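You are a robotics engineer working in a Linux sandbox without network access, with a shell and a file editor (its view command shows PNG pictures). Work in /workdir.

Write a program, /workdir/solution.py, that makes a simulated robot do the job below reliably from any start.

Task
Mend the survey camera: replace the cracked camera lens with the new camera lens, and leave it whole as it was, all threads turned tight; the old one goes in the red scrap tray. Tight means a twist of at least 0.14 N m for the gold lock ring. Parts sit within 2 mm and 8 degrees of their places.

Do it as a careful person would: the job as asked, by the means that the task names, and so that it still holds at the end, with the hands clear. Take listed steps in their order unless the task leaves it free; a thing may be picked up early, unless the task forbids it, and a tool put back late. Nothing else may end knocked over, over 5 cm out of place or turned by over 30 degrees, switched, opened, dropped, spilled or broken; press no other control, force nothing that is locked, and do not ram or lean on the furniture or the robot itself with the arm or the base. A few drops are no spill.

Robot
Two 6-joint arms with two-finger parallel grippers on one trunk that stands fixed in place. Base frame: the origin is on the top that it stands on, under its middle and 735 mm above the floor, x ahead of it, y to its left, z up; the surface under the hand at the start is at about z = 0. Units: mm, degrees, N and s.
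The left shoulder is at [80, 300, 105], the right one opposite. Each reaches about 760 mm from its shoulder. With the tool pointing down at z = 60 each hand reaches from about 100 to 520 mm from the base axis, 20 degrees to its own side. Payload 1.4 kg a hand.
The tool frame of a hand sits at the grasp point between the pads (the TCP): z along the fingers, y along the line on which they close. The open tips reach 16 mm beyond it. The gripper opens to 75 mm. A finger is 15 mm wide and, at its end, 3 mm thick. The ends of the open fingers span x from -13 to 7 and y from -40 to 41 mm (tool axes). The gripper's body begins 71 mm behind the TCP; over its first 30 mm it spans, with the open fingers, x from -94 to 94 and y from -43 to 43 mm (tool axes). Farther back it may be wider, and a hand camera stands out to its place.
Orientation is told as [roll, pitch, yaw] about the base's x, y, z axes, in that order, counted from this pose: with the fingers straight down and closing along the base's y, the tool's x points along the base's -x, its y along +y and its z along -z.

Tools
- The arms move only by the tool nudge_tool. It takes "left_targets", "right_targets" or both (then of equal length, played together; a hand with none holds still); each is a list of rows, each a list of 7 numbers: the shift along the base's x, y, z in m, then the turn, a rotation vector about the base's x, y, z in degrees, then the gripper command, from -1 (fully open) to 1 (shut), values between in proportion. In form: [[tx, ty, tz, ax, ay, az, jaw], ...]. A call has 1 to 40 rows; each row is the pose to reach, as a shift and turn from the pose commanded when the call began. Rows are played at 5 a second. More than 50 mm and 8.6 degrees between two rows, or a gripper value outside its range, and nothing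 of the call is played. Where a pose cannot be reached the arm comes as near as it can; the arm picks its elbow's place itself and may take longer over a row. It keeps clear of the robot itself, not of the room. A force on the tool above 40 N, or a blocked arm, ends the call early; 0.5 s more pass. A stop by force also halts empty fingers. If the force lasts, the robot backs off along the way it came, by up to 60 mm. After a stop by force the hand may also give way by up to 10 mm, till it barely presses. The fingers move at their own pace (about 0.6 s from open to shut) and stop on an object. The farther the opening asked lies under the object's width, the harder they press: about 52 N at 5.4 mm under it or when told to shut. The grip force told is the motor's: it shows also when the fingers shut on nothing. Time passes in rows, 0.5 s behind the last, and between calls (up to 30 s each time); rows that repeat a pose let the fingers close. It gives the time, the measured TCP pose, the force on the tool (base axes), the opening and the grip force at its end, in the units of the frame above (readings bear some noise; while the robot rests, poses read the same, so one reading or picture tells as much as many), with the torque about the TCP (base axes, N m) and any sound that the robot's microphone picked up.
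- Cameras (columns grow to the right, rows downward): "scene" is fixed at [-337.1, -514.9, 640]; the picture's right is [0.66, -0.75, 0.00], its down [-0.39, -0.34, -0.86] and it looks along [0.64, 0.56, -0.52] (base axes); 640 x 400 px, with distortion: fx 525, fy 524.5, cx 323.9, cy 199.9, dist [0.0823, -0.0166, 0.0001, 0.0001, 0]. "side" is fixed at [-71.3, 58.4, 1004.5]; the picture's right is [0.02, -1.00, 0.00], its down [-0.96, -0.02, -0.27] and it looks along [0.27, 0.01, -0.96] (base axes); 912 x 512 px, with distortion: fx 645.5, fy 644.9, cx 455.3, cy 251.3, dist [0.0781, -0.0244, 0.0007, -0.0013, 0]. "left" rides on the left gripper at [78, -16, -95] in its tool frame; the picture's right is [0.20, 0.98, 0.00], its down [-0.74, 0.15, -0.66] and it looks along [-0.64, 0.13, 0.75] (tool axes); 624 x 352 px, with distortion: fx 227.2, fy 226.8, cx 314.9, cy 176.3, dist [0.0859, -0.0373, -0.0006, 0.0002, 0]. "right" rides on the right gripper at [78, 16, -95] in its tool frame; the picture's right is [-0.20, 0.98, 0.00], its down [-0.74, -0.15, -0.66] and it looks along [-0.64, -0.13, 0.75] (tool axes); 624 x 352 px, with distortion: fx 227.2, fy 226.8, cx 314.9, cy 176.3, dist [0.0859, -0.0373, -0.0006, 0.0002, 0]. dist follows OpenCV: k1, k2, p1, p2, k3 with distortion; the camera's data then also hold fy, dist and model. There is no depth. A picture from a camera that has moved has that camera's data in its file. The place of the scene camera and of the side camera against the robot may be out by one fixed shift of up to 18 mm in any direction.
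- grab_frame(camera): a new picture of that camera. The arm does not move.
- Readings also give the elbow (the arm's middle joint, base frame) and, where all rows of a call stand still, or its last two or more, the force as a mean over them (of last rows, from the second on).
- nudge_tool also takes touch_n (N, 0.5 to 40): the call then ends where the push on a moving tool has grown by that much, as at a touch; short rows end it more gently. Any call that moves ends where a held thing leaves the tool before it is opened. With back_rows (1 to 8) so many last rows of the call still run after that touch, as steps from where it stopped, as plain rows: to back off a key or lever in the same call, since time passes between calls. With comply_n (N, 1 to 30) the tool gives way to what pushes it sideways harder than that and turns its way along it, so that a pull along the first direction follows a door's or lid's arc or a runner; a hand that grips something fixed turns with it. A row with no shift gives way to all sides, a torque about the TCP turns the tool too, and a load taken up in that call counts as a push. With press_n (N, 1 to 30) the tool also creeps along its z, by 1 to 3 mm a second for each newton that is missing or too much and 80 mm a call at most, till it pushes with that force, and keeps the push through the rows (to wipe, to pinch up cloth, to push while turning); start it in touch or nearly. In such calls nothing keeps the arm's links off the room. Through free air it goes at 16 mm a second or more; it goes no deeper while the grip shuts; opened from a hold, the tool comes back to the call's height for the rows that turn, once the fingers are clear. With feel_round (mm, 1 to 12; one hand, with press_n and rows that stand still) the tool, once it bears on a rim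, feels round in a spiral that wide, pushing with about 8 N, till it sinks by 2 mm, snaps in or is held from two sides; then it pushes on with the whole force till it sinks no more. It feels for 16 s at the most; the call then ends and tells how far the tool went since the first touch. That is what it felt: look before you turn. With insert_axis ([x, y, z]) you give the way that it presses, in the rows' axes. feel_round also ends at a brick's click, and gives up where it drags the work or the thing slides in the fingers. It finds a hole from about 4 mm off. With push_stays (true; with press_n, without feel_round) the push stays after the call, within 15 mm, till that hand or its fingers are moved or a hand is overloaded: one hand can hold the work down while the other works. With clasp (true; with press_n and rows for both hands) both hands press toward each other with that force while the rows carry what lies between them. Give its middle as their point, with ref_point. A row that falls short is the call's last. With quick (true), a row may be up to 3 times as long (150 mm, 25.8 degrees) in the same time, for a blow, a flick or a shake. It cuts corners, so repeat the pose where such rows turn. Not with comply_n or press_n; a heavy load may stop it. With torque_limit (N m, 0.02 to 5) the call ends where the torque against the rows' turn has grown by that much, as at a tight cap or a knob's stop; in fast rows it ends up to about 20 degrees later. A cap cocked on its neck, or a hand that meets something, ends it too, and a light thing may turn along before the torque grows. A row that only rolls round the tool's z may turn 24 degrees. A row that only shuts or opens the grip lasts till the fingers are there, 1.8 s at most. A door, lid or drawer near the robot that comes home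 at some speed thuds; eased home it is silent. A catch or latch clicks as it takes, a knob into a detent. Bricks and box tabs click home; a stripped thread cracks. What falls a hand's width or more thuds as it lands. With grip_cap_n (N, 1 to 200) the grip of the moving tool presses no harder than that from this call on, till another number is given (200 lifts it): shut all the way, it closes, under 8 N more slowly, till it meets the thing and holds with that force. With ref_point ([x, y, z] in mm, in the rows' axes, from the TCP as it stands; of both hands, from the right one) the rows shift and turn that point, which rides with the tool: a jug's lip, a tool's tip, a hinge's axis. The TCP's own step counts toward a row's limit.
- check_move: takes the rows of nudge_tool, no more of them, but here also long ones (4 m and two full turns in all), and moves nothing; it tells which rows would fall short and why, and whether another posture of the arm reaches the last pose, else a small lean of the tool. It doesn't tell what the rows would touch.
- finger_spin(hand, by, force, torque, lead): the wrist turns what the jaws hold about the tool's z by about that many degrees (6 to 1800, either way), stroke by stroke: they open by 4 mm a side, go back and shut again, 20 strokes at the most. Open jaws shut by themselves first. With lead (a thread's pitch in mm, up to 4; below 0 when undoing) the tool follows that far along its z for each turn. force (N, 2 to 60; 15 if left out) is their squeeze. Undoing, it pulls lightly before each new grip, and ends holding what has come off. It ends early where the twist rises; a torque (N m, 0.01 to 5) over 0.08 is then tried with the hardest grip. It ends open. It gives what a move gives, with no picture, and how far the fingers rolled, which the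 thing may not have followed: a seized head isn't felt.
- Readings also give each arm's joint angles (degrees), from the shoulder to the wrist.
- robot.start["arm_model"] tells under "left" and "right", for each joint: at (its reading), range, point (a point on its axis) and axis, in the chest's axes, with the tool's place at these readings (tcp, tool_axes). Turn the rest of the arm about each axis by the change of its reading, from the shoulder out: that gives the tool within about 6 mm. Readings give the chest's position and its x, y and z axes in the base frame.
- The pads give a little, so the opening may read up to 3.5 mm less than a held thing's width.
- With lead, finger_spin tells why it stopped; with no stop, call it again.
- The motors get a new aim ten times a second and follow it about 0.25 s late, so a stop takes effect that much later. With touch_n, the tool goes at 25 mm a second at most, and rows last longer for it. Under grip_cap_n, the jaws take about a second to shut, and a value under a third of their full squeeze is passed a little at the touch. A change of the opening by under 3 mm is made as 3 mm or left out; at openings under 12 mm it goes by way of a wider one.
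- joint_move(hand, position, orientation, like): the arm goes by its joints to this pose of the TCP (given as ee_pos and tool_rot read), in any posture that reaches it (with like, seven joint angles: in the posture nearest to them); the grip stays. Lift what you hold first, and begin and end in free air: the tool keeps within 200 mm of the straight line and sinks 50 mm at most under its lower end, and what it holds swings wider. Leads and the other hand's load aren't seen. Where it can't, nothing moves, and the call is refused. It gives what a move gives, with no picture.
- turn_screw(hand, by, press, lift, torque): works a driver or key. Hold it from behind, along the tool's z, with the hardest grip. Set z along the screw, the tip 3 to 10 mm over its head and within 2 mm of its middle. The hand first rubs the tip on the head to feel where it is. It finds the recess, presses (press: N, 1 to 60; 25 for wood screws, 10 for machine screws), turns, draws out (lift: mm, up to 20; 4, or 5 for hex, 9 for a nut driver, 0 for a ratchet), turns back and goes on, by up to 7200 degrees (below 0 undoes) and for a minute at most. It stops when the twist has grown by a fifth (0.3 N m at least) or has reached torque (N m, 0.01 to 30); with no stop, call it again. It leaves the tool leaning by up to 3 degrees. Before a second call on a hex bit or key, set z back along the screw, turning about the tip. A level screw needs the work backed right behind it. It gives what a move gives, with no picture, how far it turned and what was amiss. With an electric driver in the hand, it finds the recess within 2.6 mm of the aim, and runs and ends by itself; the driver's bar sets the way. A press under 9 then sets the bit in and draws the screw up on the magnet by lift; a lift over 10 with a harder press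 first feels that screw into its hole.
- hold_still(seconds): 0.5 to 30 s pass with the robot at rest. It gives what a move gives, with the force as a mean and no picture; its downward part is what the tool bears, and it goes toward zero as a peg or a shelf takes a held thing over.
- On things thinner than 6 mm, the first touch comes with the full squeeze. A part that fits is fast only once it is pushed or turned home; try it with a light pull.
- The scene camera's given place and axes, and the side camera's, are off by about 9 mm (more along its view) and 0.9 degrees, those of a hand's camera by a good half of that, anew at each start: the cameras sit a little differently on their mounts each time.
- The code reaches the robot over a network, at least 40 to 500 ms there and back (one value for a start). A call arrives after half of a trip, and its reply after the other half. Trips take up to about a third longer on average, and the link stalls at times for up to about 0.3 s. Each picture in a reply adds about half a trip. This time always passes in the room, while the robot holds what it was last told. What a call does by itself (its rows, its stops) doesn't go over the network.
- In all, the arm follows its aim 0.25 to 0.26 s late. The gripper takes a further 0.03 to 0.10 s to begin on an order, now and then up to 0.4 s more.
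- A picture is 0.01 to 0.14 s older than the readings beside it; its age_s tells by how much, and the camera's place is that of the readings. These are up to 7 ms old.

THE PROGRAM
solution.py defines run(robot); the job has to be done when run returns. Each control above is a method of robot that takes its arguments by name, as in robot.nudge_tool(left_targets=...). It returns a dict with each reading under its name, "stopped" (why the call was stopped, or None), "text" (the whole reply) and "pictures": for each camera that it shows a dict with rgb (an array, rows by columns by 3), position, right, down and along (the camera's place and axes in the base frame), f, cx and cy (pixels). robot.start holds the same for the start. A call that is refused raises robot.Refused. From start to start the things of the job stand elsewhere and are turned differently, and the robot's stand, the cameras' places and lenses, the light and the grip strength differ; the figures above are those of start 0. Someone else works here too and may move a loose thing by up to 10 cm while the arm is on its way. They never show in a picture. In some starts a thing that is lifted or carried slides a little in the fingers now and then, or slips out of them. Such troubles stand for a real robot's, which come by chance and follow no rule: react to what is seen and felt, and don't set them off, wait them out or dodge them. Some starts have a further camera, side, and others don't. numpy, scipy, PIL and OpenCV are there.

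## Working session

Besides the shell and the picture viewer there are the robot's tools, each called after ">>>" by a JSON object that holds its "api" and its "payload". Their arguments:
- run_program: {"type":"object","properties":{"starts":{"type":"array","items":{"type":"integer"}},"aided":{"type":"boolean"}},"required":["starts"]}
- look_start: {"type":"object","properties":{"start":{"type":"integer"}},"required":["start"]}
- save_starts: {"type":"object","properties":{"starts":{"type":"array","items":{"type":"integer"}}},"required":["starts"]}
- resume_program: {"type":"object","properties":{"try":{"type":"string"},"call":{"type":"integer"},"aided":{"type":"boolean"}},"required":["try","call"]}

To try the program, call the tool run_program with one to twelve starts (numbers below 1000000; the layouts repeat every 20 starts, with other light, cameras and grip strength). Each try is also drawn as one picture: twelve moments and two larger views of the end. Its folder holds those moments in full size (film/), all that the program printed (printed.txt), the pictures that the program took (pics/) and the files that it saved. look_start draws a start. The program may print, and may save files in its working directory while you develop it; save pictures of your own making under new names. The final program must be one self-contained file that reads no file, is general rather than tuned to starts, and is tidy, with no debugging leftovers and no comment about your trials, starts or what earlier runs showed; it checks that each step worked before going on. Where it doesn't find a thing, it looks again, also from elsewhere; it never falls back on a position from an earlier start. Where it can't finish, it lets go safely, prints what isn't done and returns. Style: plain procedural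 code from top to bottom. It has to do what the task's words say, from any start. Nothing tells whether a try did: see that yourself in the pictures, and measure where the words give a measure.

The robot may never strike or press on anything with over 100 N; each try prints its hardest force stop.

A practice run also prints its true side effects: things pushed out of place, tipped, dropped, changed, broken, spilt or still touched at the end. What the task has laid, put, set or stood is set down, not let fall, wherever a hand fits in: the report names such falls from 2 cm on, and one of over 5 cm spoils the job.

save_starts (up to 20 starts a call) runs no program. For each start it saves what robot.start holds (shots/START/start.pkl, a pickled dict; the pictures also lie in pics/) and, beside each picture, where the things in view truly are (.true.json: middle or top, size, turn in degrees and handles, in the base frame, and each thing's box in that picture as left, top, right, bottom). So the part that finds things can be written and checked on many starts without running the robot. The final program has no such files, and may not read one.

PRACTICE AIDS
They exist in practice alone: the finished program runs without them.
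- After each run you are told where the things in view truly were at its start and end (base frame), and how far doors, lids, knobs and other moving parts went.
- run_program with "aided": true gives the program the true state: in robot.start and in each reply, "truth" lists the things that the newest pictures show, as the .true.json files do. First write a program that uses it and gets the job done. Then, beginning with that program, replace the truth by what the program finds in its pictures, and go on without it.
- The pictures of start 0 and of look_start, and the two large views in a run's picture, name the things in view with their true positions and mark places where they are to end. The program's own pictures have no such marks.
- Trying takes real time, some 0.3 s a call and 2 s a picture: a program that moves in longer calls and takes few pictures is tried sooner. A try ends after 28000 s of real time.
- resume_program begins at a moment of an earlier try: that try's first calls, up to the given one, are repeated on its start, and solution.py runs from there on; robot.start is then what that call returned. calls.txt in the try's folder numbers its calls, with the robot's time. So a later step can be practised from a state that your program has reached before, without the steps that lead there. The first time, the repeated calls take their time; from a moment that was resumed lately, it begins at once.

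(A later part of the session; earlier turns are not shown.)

View /workdir/v/a.png

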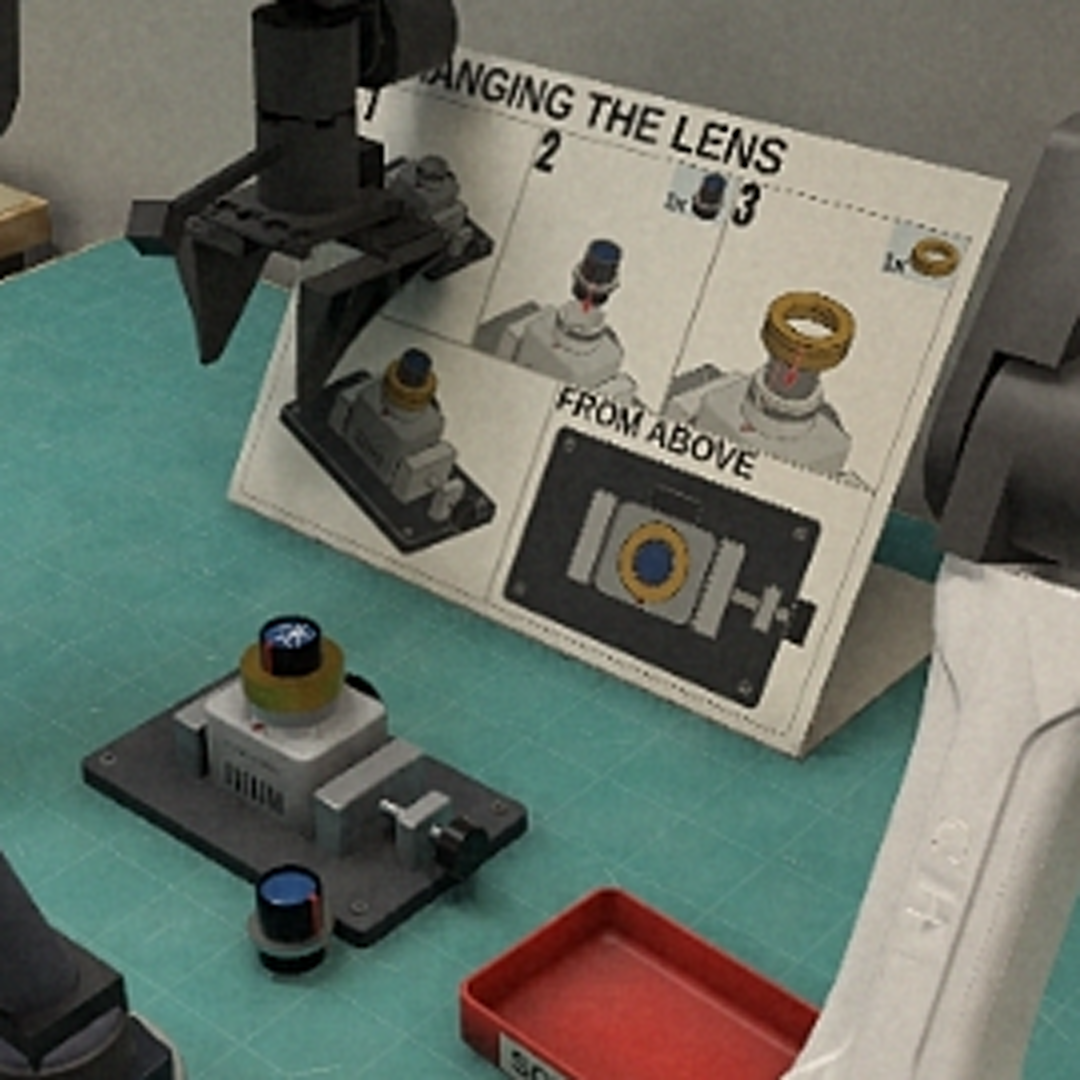

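View /workdir/v/b.png

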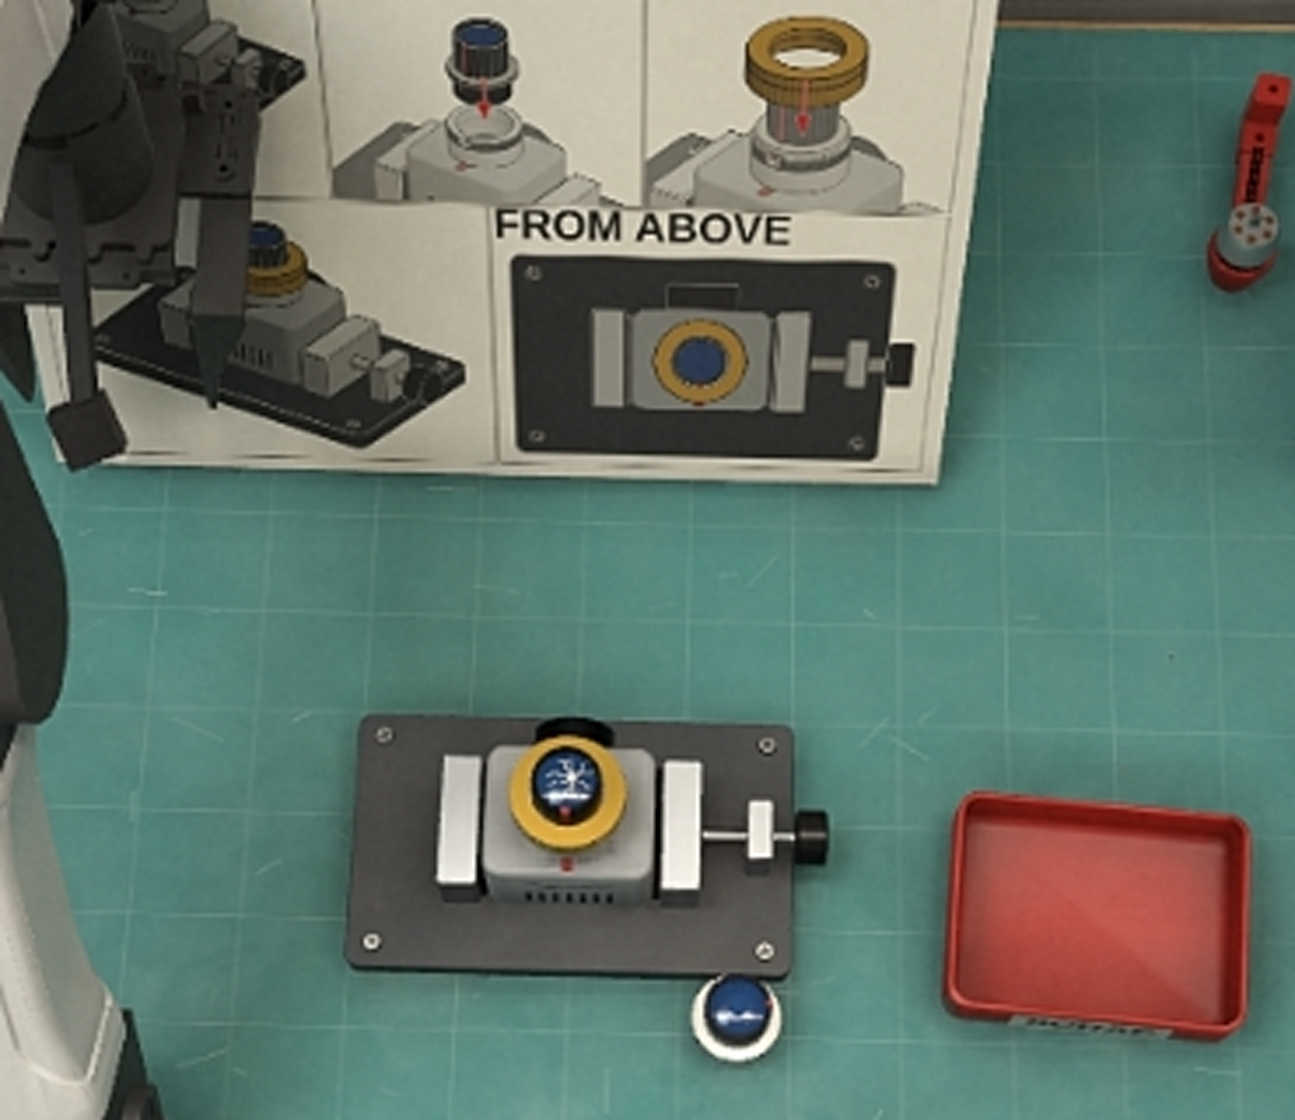

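View /workdir/v/scene0.png

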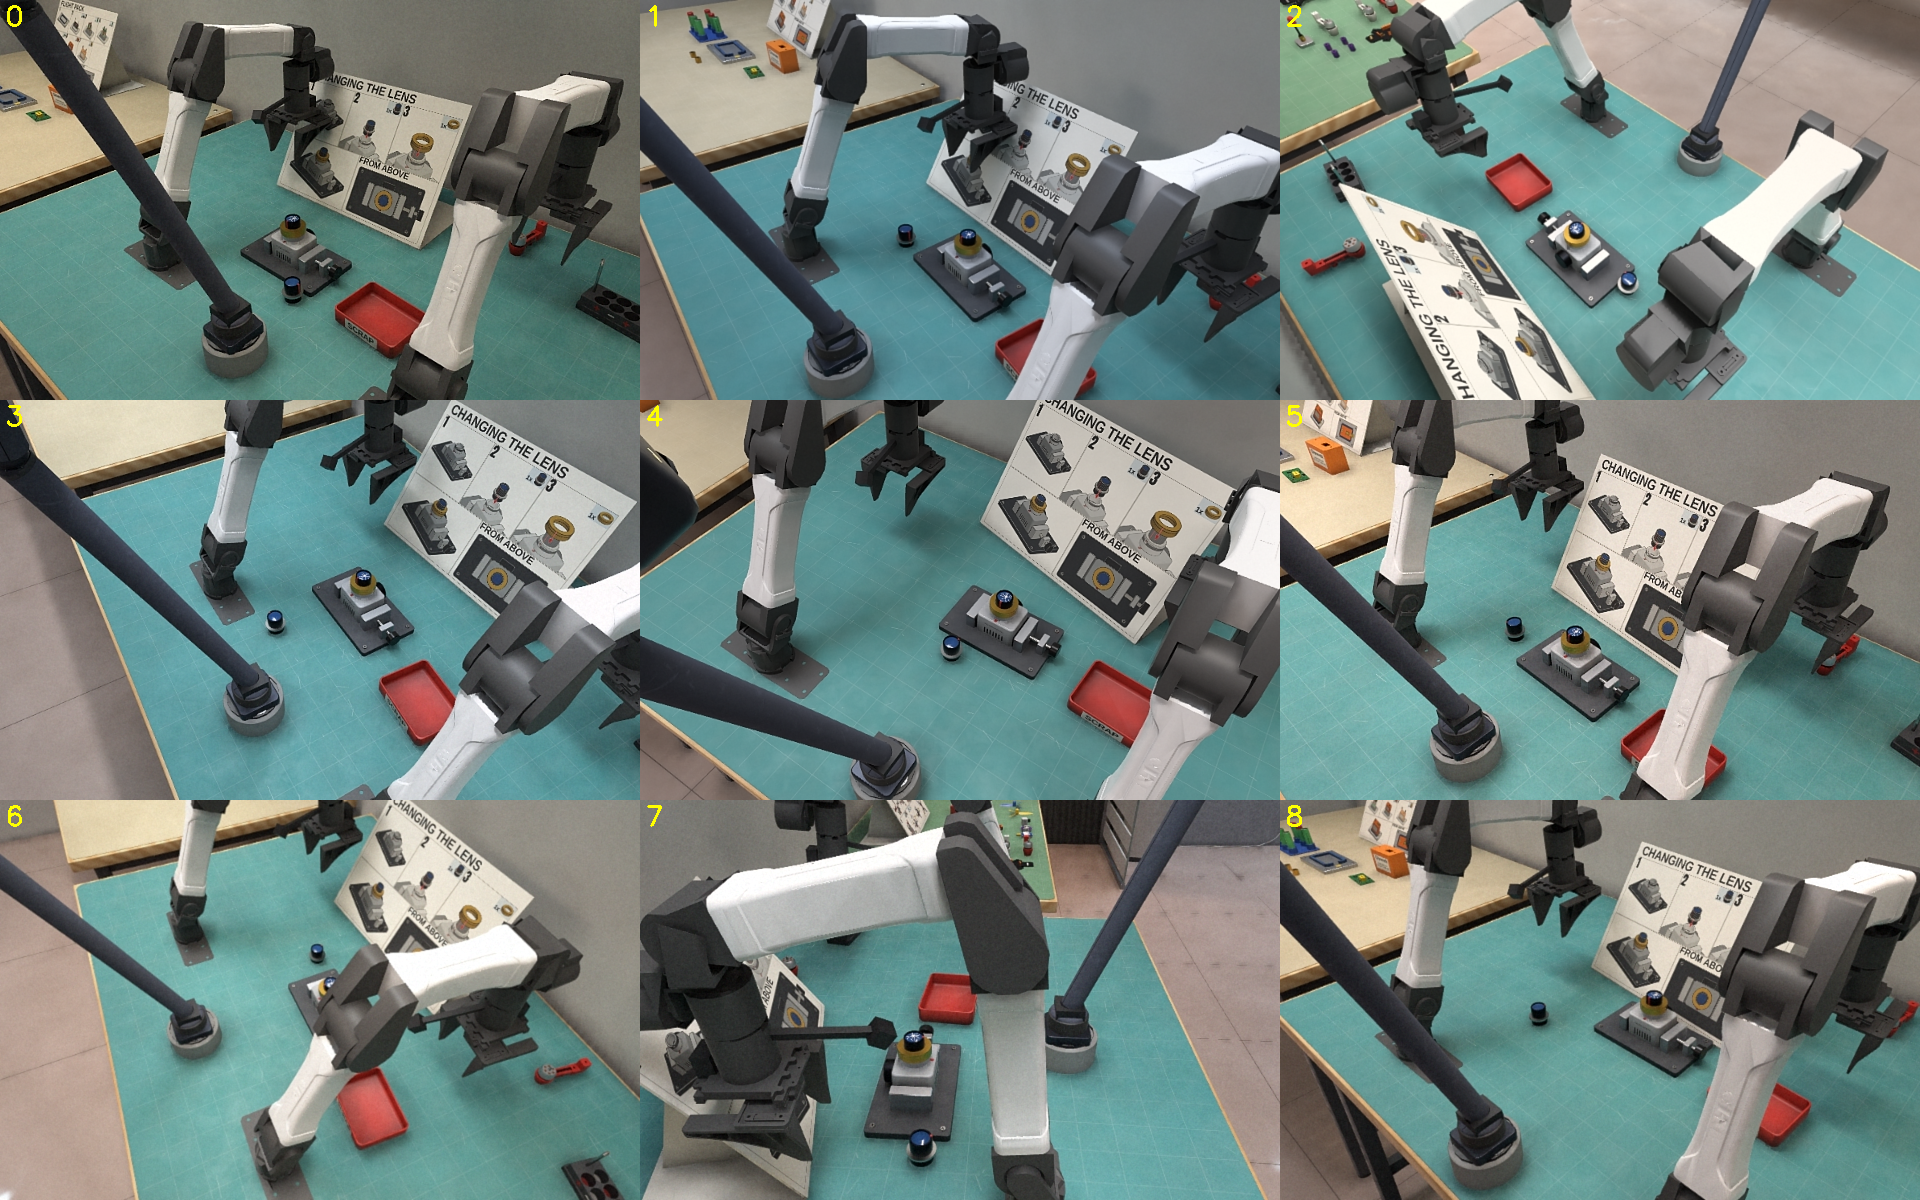

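View /workdir/v/scene9.png

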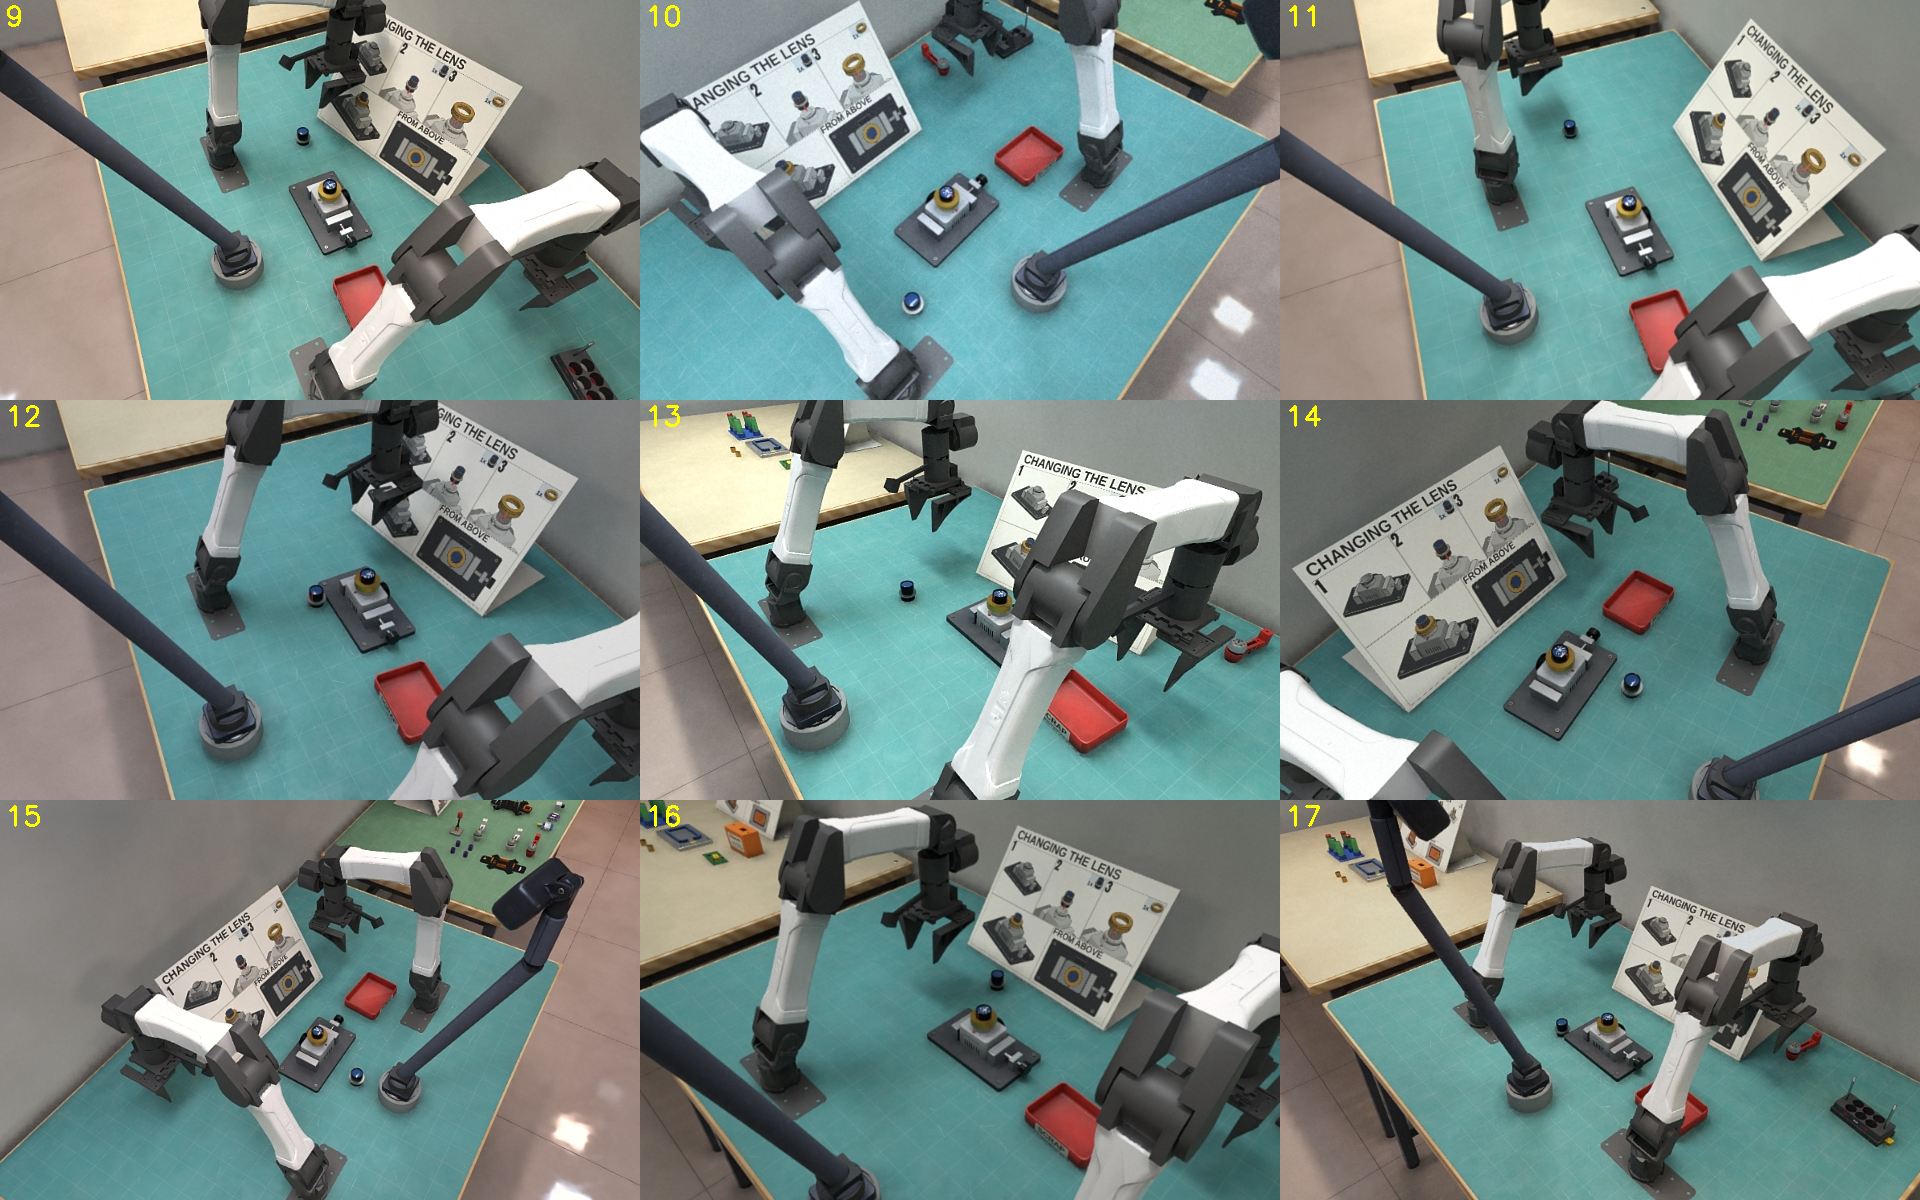

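View /workdir/v/side0.png

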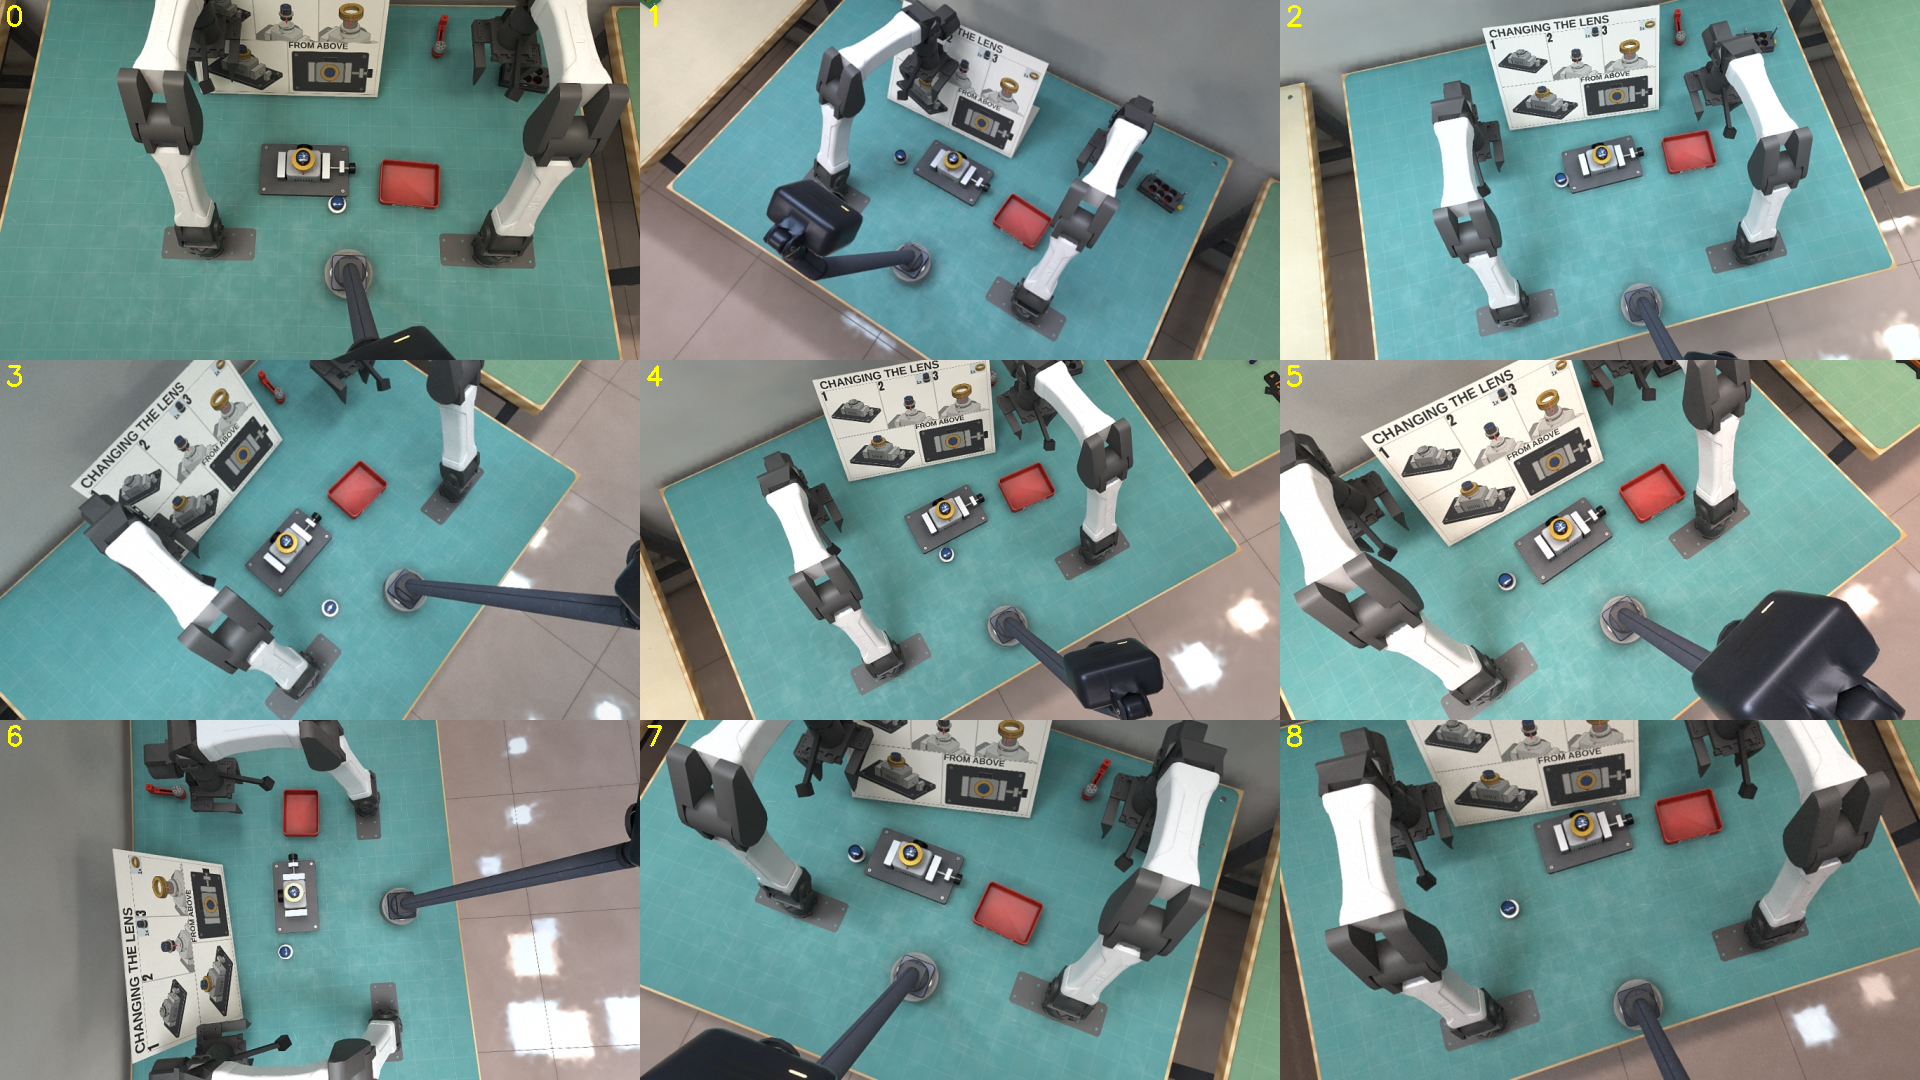

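View /workdir/v/side9.png

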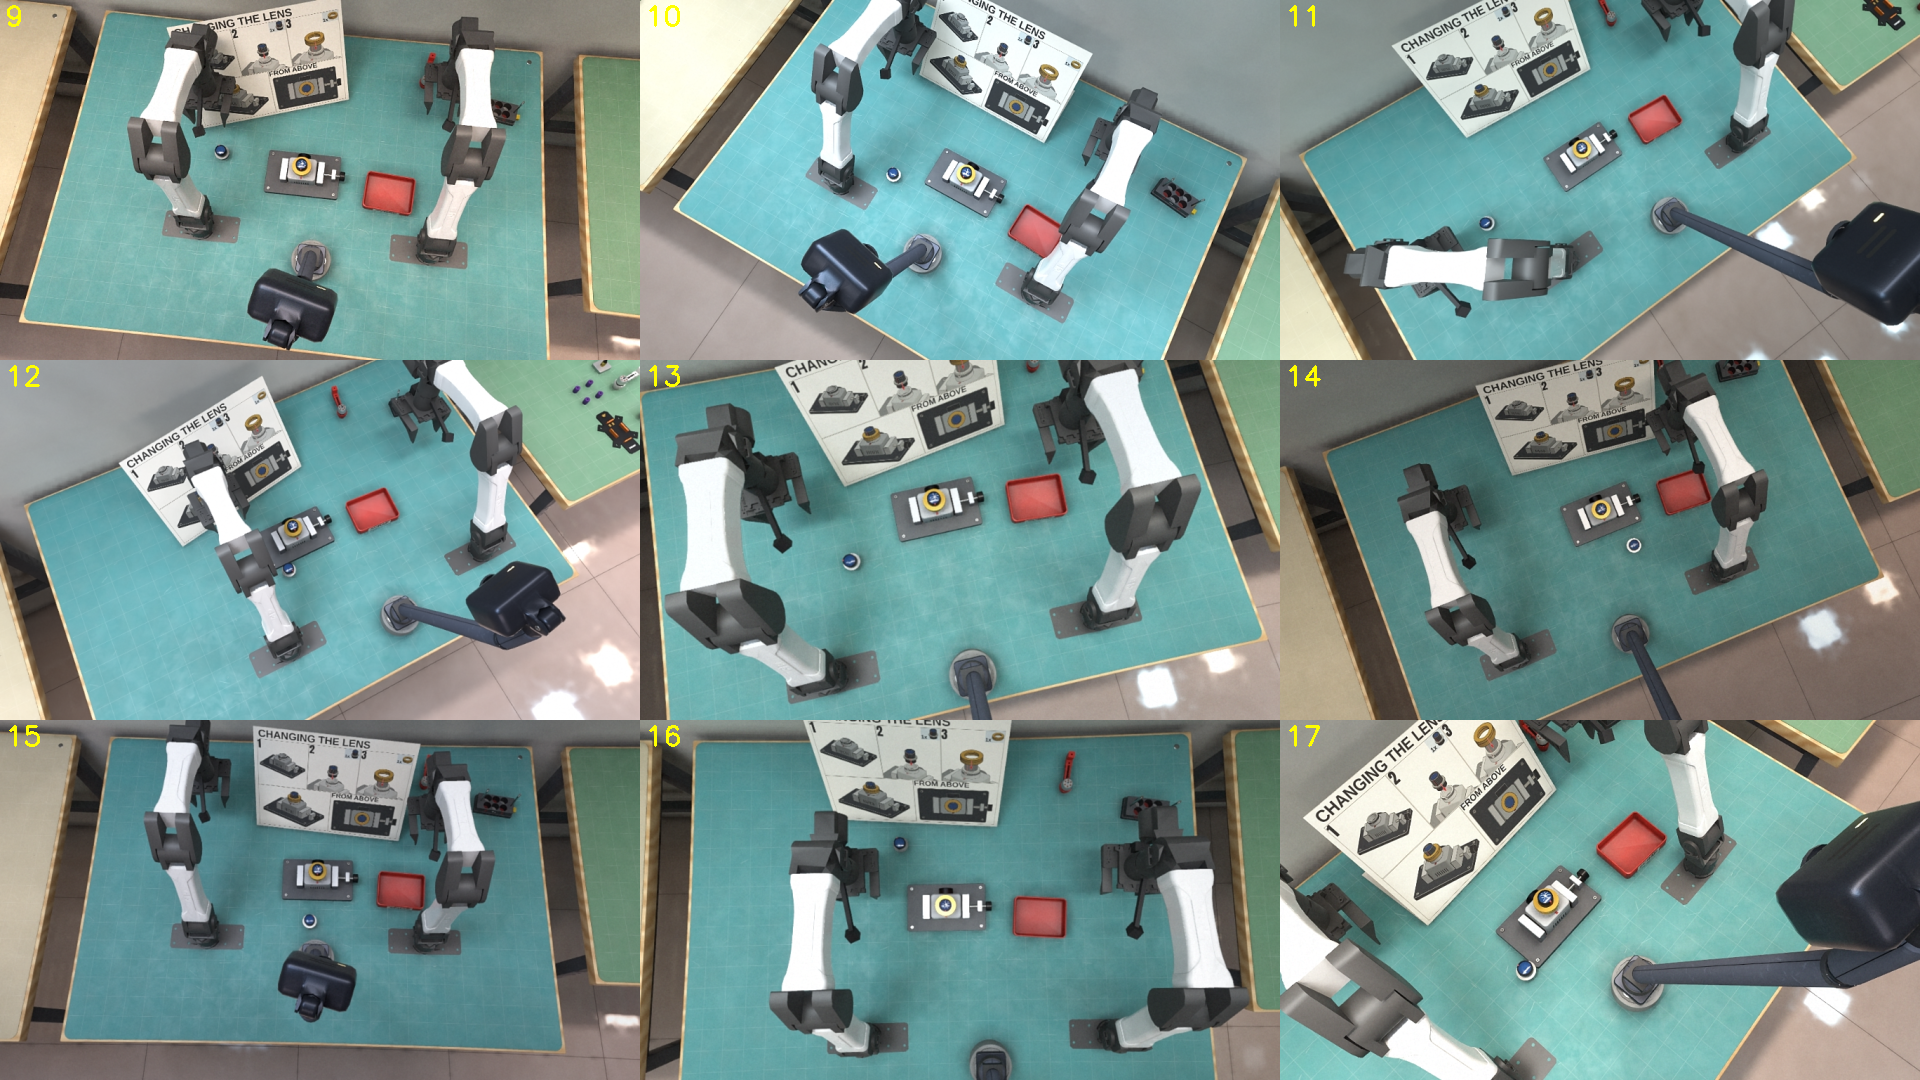

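```bash
cd /workdir; cat > kin.py <<'EOF'
import numpy as np
from scipy.spatial.transform import Rotation as Rot
from scipy.optimize import least_squares
DOWN=np.diag([-1.,1.,-1.])
def rv(v): return Rot.from_rotvec(np.radians(v)).as_matrix()
def fk(m,q):
    R=np.eye(3); t=np.zeros(3)
    for a,p,d in zip(m['axis'],m['point'],np.array(q)-m['at']):
        a=np.array(a,float); n=np.linalg.norm(a)
        if n<.5: continue
        Ri=rv(a/n*d); p=np.array(p)
        t=t+R@(p-Ri@p); R=R@Ri
    return R@np.array(m['tcp'])+t+[0,0,105], R@np.array(m['tool_axes']).T
def ik(m,p,R,q0=None):
    idx=[0,1,3,4,5,6]
    q=np.array(m['at'] if q0 is None else q0,float)
    def f(x):
        q[idx]=x; a,B=fk(m,q)
        return np.r_[a-p,Rot.from_matrix(B@R.T).as_rotvec()*300]
    r=least_squares(f,q[idx].copy(),method='lm'); q[idx]=r.x
    return q,np.linalg.norm(r.fun)
if __name__=='__main__':
    import pickle
    d=pickle.load(open('shots/0/start.pkl','rb')); m=d['arm_model']['left']
    print(fk(m,m['at']))
    for xy in [(230,100),(230,0),(280,-50),(330,-50),(380,0),(380,100),(544,215)]:
        az=np.degrees(np.arctan2(xy[1]-300,xy[0]-60))
        print(xy,'az',round(az),'r',round(np.hypot(xy[0]-60,xy[1]-300)))
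        for z in (88,125):
            out=[]
            for rel in (-110,-90,-60,-30,0,30,60,90,110):
                q,e=ik(m,np.array([*xy,z]),rv([0,0,az+rel])@DOWN)
                out.append(f'{q[4]:.0f}' if e<1 else 'x')
            print('   z',z,out)
EOF
python3 kin.py
```

```text
(array([399. , 296.7, 123. ]), array([[-0.9999, -0.0088,  0.0065],
       [-0.0089,  0.9999, -0.0081],
       [-0.0065, -0.0082, -0.9999]]))
(230, 100) az -50 r 262
   z 88 ['67', '67', '67', '67', '68', '67', '67', '67', '67']
   z 125 ['76', '75', '75', '76', '76', '76', '75', '75', '76']
(230, 0) az -60 r 345
   z 88 ['69', '70', '71', '73', '73', '73', '71', '70', '69']
   z 125 ['77', '78', '80', '81', '82', '81', '80', '78', '77']
(280, -50) az -58 r 413
   z 88 ['75', '77', '80', '84', '85', '83', '80', '77', '75']
   z 125 ['83', '86', '90', '95', '97', '95', '90', '86', '83']
(330, -50) az -52 r 442
   z 88 ['79', '82', '87', '95', '102', '94', '87', '82', '79']
   z 125 ['88', '92', '105', 'x', 'x', 'x', '105', '92', '88']
(380, 0) az -43 r 439
   z 88 ['78', '81', '86', '92', '96', '92', '86', '81', '78']
   z 125 ['87', '91', '100', 'x', 'x', 'x', '100', '91', '87']
(380, 100) az -32 r 377
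   z 88 ['71', '72', '75', '77', '77', '77', '75', '72', '71']
   z 125 ['79', '81', '83', '86', '87', '86', '83', '81', '79']
(544, 215) az -10 r 491
   z 88 ['93', 'x', 'x', 'x', 'x', 'x', 'x', 'x', '93']
   z 125 ['x', 'x', 'x', 'x', 'x', 'x', 'x', 'x', 'x']
```

>>> {"api": "save_starts", "payload": {"starts": [20,21,22,23,24,25,26,27,28,29,30,31,32,33,34,35,36,37,38,39]}}

```text
shots/20: start.pkl, pics/000_scene.true.json, pics/000_right.true.json, pics/000_left.true.json, pics/000_side.true.json
shots/21: start.pkl, pics/000_scene.true.json, pics/000_right.true.json, pics/000_left.true.json, pics/000_side.true.json
shots/22: start.pkl, pics/000_scene.true.json, pics/000_right.true.json, pics/000_left.true.json, pics/000_side.true.json
shots/23: start.pkl, pics/000_scene.true.json, pics/000_right.true.json, pics/000_left.true.json, pics/000_side.true.json
shots/24: start.pkl, pics/000_scene.true.json, pics/000_right.true.json, pics/000_left.true.json, pics/000_side.true.json
shots/25: start.pkl, pics/000_scene.true.json, pics/000_right.true.json, pics/000_left.true.json, pics/000_side.true.json
shots/26: start.pkl, pics/000_scene.true.json, pics/000_right.true.json, pics/000_left.true.json, pics/000_side.true.json
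shots/27: start.pkl, pics/000_scene.true.json, pics/000_right.true.json, pics/000_left.true.json, pics/000_side.true.json
shots/28: start.pkl, pics/000_scene.true.json, pics/000_right.true.json, pics/000_left.true.json, pics/000_side.true.json
shots/29: start.pkl, pics/000_scene.true.json, pics/000_right.true.json, pics/000_left.true.json, pics/000_side.true.json
shots/30: start.pkl, pics/000_scene.true.json, pics/000_right.true.json, pics/000_left.true.json, pics/000_side.true.json
shots/31: start.pkl, pics/000_scene.true.json, pics/000_right.true.json, pics/000_left.true.json, pics/000_side.true.json
shots/32: start.pkl, pics/000_scene.true.json, pics/000_right.true.json, pics/000_left.true.json, pics/000_side.true.json
shots/33: start.pkl, pics/000_scene.true.json, pics/000_right.true.json, pics/000_left.true.json, pics/000_side.true.json
shots/34: start.pkl, pics/000_scene.true.json, pics/000_right.true.json, pics/000_left.true.json, pics/000_side.true.json
shots/35: start.pkl, pics/000_scene.true.json, pics/000_right.true.json, pics/000_left.true.json, pics/000_side.true.json
shots/36: start.pkl, pics/000_scene.true.json, pics/000_right.true.json, pics/000_left.true.json, pics/000_side.true.json
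shots/37: start.pkl, pics/000_scene.true.json, pics/000_right.true.json, pics/000_left.true.json, pics/000_side.true.json
shots/38: start.pkl, pics/000_scene.true.json, pics/000_right.true.json, pics/000_left.true.json, pics/000_side.true.json
shots/39: start.pkl, pics/000_scene.true.json, pics/000_right.true.json, pics/000_left.true.json, pics/000_side.true.json
```

```bash
cd /workdir; python3 -c "
import json,pickle,numpy as np
np.set_printoptions(suppress=True,precision=1)
for s in range(40):
    d=pickle.load(open(f'shots/{s}/start.pkl','rb'))
    t={o['name']:o for o in json.load(open(f'shots/{s}/pics/000_scene.true.json'))['things']}
    P=d['pictures']
    print(s,t['gold lock ring']['centre'][:2],t['gold lock ring']['yaw'],t['new camera lens']['centre'][:2],t['new camera lens']['yaw'],t.get('leaflet',{}).get('centre'),P['scene']['position'],P['scene']['f'],P['scene']['rgb'].shape,P['left']['f'],P['left']['rgb'].shape,P['right']['f'],d['left_ee_pos'],d['left_tool_rot'],d['right_ee_pos'],d['right_tool_rot'])
"; python3 -c "
import cv2,numpy as np
ims=[cv2.imread(f'shots/{s}/pics/000_left.png') for s in range(12)]
ims=[cv2.resize(i,(624,352)) for i in ims]
cv2.imwrite('v/a.png',np.vstack([np.hstack(ims[i:i+3]) for i in (0,3,6,9)]))"
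```

```text
0 [230.0, 100.0] -90.0 [150.0, 25.0] 8.0 [512.0, 142.0, 133.0] [-337.1 -514.9  640. ] 525.0 (400, 640, 3) 227.2 (352, 624, 3) 227.2 [398.9, 296.7, 123.1] [-0.5, -0.4, 0.5] [399.5, -296.8, 130.4] [0.4, -0.4, -0.4]
1 [280.0, 50.0] -90.0 [236.0, 198.0] -1.0 [490.0, 147.0, 133.0] [-151.7 -527.3  702.9] 525.0 (400, 640, 3) 227.2 (352, 624, 3) 227.2 [389.1, 218.3, 139.2] [-0.6, -0.2, -0.6] [399.8, -297.3, 130.5] [0.5, -0.4, 0.5]
2 [380.0, 0.0] -90.0 [360.0, 117.0] -19.0 [614.0, 3.0, 133.0] [676.5 383.8 770.5] 444.9 (400, 640, 3) 227.2 (352, 624, 3) 227.2 [399.7, 296.4, 124.4] [-0.5, -0.6, 0.5] [399.7, -296.7, 130.4] [0.4, -0.4, -0.4]
3 [280.0, 100.0] -90.0 [111.0, 144.0] -161.0 [580.0, 92.0, 133.0] [-132.9 -459.1  814. ] 525.0 (400, 640, 3) 227.2 (352, 624, 3) 227.2 [398.8, 296.4, 131.2] [-0.5, -0.3, 0.5] [399.0, -296.7, 130.6] [0.5, -0.4, -0.3]
4 [330.0, 0.0] -90.0 [238.0, 47.0] 61.0 [588.0, -41.0, 133.0] [-173.1 -240.6  795.7] 525.0 (400, 640, 3) 227.2 (352, 624, 3) 227.2 [399.9, 296.7, 119.5] [-0.4, -0.5, 0.4] [400.1, -297.0, 130.6] [0.4, -0.5, -0.4]
5 [230.0, 0.0] -90.0 [219.0, 158.0] -130.0 [452.0, 8.0, 133.0] [-228.4 -489.7  686.6] 525.0 (400, 640, 3) 227.2 (352, 624, 3) 227.2 [399.6, 296.2, 134.2] [-0.6, -0.4, 0.5] [399.9, -297.2, 130.4] [0.4, -0.4, -0.5]
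6 [280.0, -50.0] -90.0 [316.0, 100.0] 109.0 [555.0, 64.0, 133.0] [  32.9 -531.8  786.3] 440.8 (400, 640, 3) 227.2 (352, 624, 3) 227.2 [399.6, 296.3, 130.3] [-0.5, -0.4, 0.5] [399.2, -297.4, 130.6] [0.5, -0.3, 0.5]
7 [230.0, 100.0] -90.0 [205.0, 228.0] -74.0 [478.0, 120.0, 133.0] [120.5 693.  571.6] 525.0 (400, 640, 3) 227.2 (352, 624, 3) 227.2 [308.2, 296.4, 130.0] [-0.4, -0.3, 0.4] [400.1, -296.5, 130.6] [0.6, -0.5, -0.5]
8 [380.0, 0.0] -90.0 [269.0, 199.0] 62.0 [555.0, 46.0, 133.0] [-240.3 -444.5  617.9] 506.3 (400, 640, 3) 227.2 (352, 624, 3) 227.2 [400.0, 296.3, 136.2] [-0.5, -0.5, 0.4] [397.1, -296.3, 129.7] [0.5, 0.6, -0.5]
9 [230.0, 50.0] -90.0 [265.0, 277.0] 115.0 [492.0, 176.0, 133.0] [ -17.2 -439.8  811.9] 431.4 (400, 640, 3) 227.2 (352, 624, 3) 227.2 [308.6, 297.2, 129.8] [-0.2, -0.4, 0.4] [399.6, -296.9, 130.7] [0.4, -0.4, -0.5]
10 [230.0, 0.0] -90.0 [148.0, 182.0] 124.0 [543.0, 70.0, 133.0] [-134.   351.6  857.8] 464.4 (400, 640, 3) 227.2 (352, 624, 3) 227.2 [399.5, 296.6, 132.6] [-0.4, -0.4, 0.4] [398.7, -296.9, 131.8] [0.5, -0.2, -0.4]
11 [280.0, 100.0] -90.0 [268.0, 423.0] 137.0 None [  28.3 -413.3  842. ] 473.0 (400, 640, 3) 227.2 (352, 624, 3) 227.2 [175.9, 529.7, 120.8] [-0.1, 0.7, 0.5] [399.1, -297.3, 131.0] [0.4, -0.3, -0.5]
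12 [330.0, 150.0] -90.0 [248.0, 207.0] -59.0 [584.0, 254.0, 133.0] [ -50.7 -451.6  811.4] 525.0 (400, 640, 3) 227.2 (352, 624, 3) 227.2 [400.0, 296.3, 130.2] [-0.5, -0.5, 0.5] [399.9, -296.3, 130.3] [0.5, -0.5, -0.6]
13 [380.0, 0.0] -90.0 [298.0, 215.0] 166.0 [613.0, 12.0, 133.0] [-102.8 -526.8  611.4] 456.8 (400, 640, 3) 227.2 (352, 624, 3) 227.2 [399.7, 296.8, 133.4] [-0.4, -0.5, 0.4] [400.1, -296.3, 130.7] [0.6, -0.5, -0.4]
14 [330.0, -50.0] -90.0 [214.0, -100.0] 2.0 [594.0, -81.0, 133.0] [  3.1 363.9 854.6] 525.0 (400, 640, 3) 227.2 (352, 624, 3) 227.2 [399.5, 296.4, 130.4] [-0.5, -0.4, 0.5] [399.2, -296.9, 130.6] [0.5, -0.4, -0.5]
15 [230.0, 0.0] -90.0 [106.0, 19.0] 42.0 [472.0, -34.0, 133.0] [-182.1  638.6 1139.4] 525.0 (400, 640, 3) 227.2 (352, 624, 3) 227.2 [399.7, 296.1, 129.3] [-0.5, -0.5, 0.4] [308.4, -297.0, 130.2] [0.4, -0.3, -0.4]
16 [380.0, 100.0] -90.0 [544.0, 215.0] 117.0 [699.0, 168.0, 133.0] [-158.7 -412.3  728.2] 525.0 (400, 640, 3) 227.2 (352, 624, 3) 227.2 [399.7, 296.9, 130.0] [-0.4, -0.4, 0.4] [399.8, -296.4, 130.4] [0.5, -0.5, -0.4]
17 [230.0, 0.0] -90.0 [183.0, 118.0] 108.0 [513.0, -27.0, 133.0] [-398.4 -717.9  893. ] 525.0 (400, 640, 3) 227.2 (352, 624, 3) 227.2 [399.8, 296.4, 116.9] [-0.5, -0.5, 0.5] [399.7, -296.8, 130.7] [0.5, -0.4, -0.5]
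18 [280.0, 0.0] -90.0 [315.0, 183.0] -171.0 [587.0, -36.0, 133.0] [-208.3 -797.8  873.1] 525.0 (400, 640, 3) 227.2 (352, 624, 3) 227.2 [399.4, 296.5, 130.3] [-0.5, -0.5, 0.4] [399.7, -296.6, 130.6] [0.4, -0.4, -0.4]
19 [280.0, -50.0] -90.0 [380.0, -128.0] 156.0 [564.0, -83.0, 133.0] [200.5 473.5 824.7] 424.0 (400, 640, 3) 227.2 (352, 624, 3) 227.2 [399.8, 296.4, 106.9] [-0.5, -0.5, 0.6] [399.6, -296.8, 130.6] [0.4, -0.5, -0.5]
20 [230.0, 100.0] -90.0 [150.0, 25.0] 8.0 [512.0, 142.0, 133.0] [ -33.  -489.8  852.9] 525.0 (400, 640, 3) 227.2 (352, 624, 3) 227.2 [399.4, 296.9, 123.1] [-0.5, -0.4, 0.5] [399.7, -296.7, 130.6] [0.4, -0.4, -0.4]
21 [280.0, 50.0] -90.0 [236.0, 198.0] -1.0 [490.0, 147.0, 133.0] [ -25.5 -547.2  750.2] 486.8 (400, 640, 3) 227.2 (352, 624, 3) 227.2 [388.7, 218.3, 139.3] [-0.6, -0.2, -0.6] [399.9, -297.1, 130.5] [0.5, -0.4, 0.5]
22 [380.0, 0.0] -90.0 [360.0, 117.0] -19.0 [614.0, 3.0, 133.0] [ 646.3 -456.1  737.2] 525.0 (400, 640, 3) 227.2 (352, 624, 3) 227.2 [399.3, 296.5, 124.2] [-0.6, -0.5, 0.5] [399.5, -296.7, 130.6] [0.5, -0.4, -0.4]
23 [280.0, 100.0] -90.0 [111.0, 144.0] -161.0 [580.0, 92.0, 133.0] [-167.2 -477.   781.3] 525.0 (400, 640, 3) 227.2 (352, 624, 3) 227.2 [398.6, 296.3, 131.3] [-0.5, -0.3, 0.5] [398.8, -296.7, 130.6] [0.5, -0.4, -0.3]
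24 [330.0, 0.0] -90.0 [238.0, 47.0] 61.0 [588.0, -41.0, 133.0] [-182.4 -293.4  764.4] 525.0 (400, 640, 3) 227.2 (352, 624, 3) 227.2 [399.6, 296.8, 119.5] [-0.4, -0.5, 0.4] [399.8, -296.8, 130.5] [0.4, -0.5, -0.4]
25 [230.0, 0.0] -90.0 [219.0, 158.0] -130.0 [452.0, 8.0, 133.0] [ -777.5 -1386.6  1370.9] 525.0 (400, 640, 3) 227.2 (352, 624, 3) 227.2 [399.7, 296.4, 133.9] [-0.6, -0.4, 0.5] [399.8, -297.1, 130.5] [0.4, -0.4, -0.5]
26 [280.0, -50.0] -90.0 [316.0, 100.0] 109.0 [555.0, 64.0, 133.0] [-200.7  506.9  603.5] 525.0 (400, 640, 3) 227.2 (352, 624, 3) 227.2 [399.5, 296.2, 130.3] [-0.5, -0.4, 0.5] [399.1, -297.4, 130.7] [0.4, -0.3, 0.5]
27 [230.0, 100.0] -90.0 [205.0, 228.0] -74.0 [478.0, 120.0, 133.0] [ -52.3 -393.7  843.2] 513.6 (400, 640, 3) 227.2 (352, 624, 3) 227.2 [308.4, 296.5, 129.7] [-0.4, -0.3, 0.4] [399.6, -296.6, 130.4] [0.6, -0.5, -0.5]
28 [380.0, 0.0] -90.0 [269.0, 199.0] 62.0 [555.0, 46.0, 133.0] [-179.7 -587.8 1067. ] 525.0 (400, 640, 3) 227.2 (352, 624, 3) 227.2 [399.6, 296.2, 136.0] [-0.6, -0.5, 0.4] [397.4, -296.5, 129.7] [0.5, 0.6, -0.5]
29 [230.0, 50.0] -90.0 [265.0, 277.0] 115.0 [492.0, 176.0, 133.0] [-416.7  620.   927.5] 525.0 (400, 640, 3) 227.2 (352, 624, 3) 227.2 [308.5, 297.2, 130.0] [-0.3, -0.4, 0.4] [399.9, -296.8, 130.7] [0.4, -0.4, -0.5]
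30 [230.0, 0.0] -90.0 [148.0, 182.0] 124.0 [543.0, 70.0, 133.0] [-665.   983.  1067.7] 525.0 (400, 640, 3) 227.2 (352, 624, 3) 227.2 [399.3, 296.9, 134.6] [-0.4, -0.4, 0.4] [398.8, -297.0, 131.8] [0.5, -0.2, -0.4]
31 [280.0, 100.0] -90.0 [268.0, 423.0] 137.0 None [-188.7 -296.7  813.4] 474.6 (400, 640, 3) 227.2 (352, 624, 3) 227.2 [176.0, 530.0, 120.7] [-0.2, 0.7, 0.5] [398.9, -297.4, 130.8] [0.4, -0.3, -0.5]
32 [330.0, 150.0] -90.0 [248.0, 207.0] -59.0 [584.0, 254.0, 133.0] [-136.1 -514.6  697.4] 525.0 (400, 640, 3) 227.2 (352, 624, 3) 227.2 [399.6, 296.3, 130.4] [-0.5, -0.5, 0.5] [400.0, -296.4, 130.6] [0.5, -0.5, -0.6]
33 [380.0, 0.0] -90.0 [298.0, 215.0] 166.0 [613.0, 12.0, 133.0] [-56.5   3.8 627.1] 279.5 (400, 640, 3) 227.2 (352, 624, 3) 227.2 [399.5, 296.6, 133.0] [-0.5, -0.4, 0.4] [399.8, -296.5, 130.6] [0.6, -0.5, -0.4]
34 [330.0, -50.0] -90.0 [214.0, -100.0] 2.0 [594.0, -81.0, 133.0] [-392.7 -613.7  958. ] 525.0 (400, 640, 3) 227.2 (352, 624, 3) 227.2 [399.3, 296.3, 130.2] [-0.5, -0.5, 0.5] [399.4, -296.9, 130.6] [0.5, -0.4, -0.5]
35 [230.0, 0.0] -90.0 [106.0, 19.0] 42.0 [472.0, -34.0, 133.0] [-120.9  650.8  645.1] 525.0 (400, 640, 3) 227.2 (352, 624, 3) 227.2 [400.0, 296.1, 129.3] [-0.5, -0.5, 0.4] [308.3, -296.9, 130.3] [0.4, -0.3, -0.4]
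36 [380.0, 100.0] -90.0 [544.0, 215.0] 117.0 [699.0, 168.0, 133.0] [-116.3 -762.6  986.1] 525.0 (400, 640, 3) 227.2 (352, 624, 3) 227.2 [399.7, 296.7, 130.0] [-0.4, -0.4, 0.4] [399.8, -296.5, 130.7] [0.5, -0.5, -0.4]
37 [230.0, 0.0] -90.0 [183.0, 118.0] 108.0 [513.0, -27.0, 133.0] [-362.8  902.7 1337.6] 525.0 (400, 640, 3) 227.2 (352, 624, 3) 227.2 [399.8, 296.1, 116.7] [-0.5, -0.5, 0.5] [399.3, -296.6, 130.6] [0.5, -0.4, -0.5]
38 [280.0, 0.0] -90.0 [315.0, 183.0] -171.0 [587.0, -36.0, 133.0] [ 404.5 -513.   783. ] 503.8 (400, 640, 3) 227.2 (352, 624, 3) 227.2 [399.7, 296.5, 130.3] [-0.5, -0.4, 0.4] [399.6, -296.9, 130.4] [0.4, -0.4, -0.4]
39 [280.0, -50.0] -90.0 [380.0, -128.0] 156.0 [564.0, -83.0, 133.0] [ -4.9 449.  791.9] 525.0 (400, 640, 3) 227.2 (352, 624, 3) 227.2 [399.7, 296.4, 107.1] [-0.5, -0.5, 0.6] [399.8, -296.5, 130.5] [0.4, -0.4, -0.6]
```

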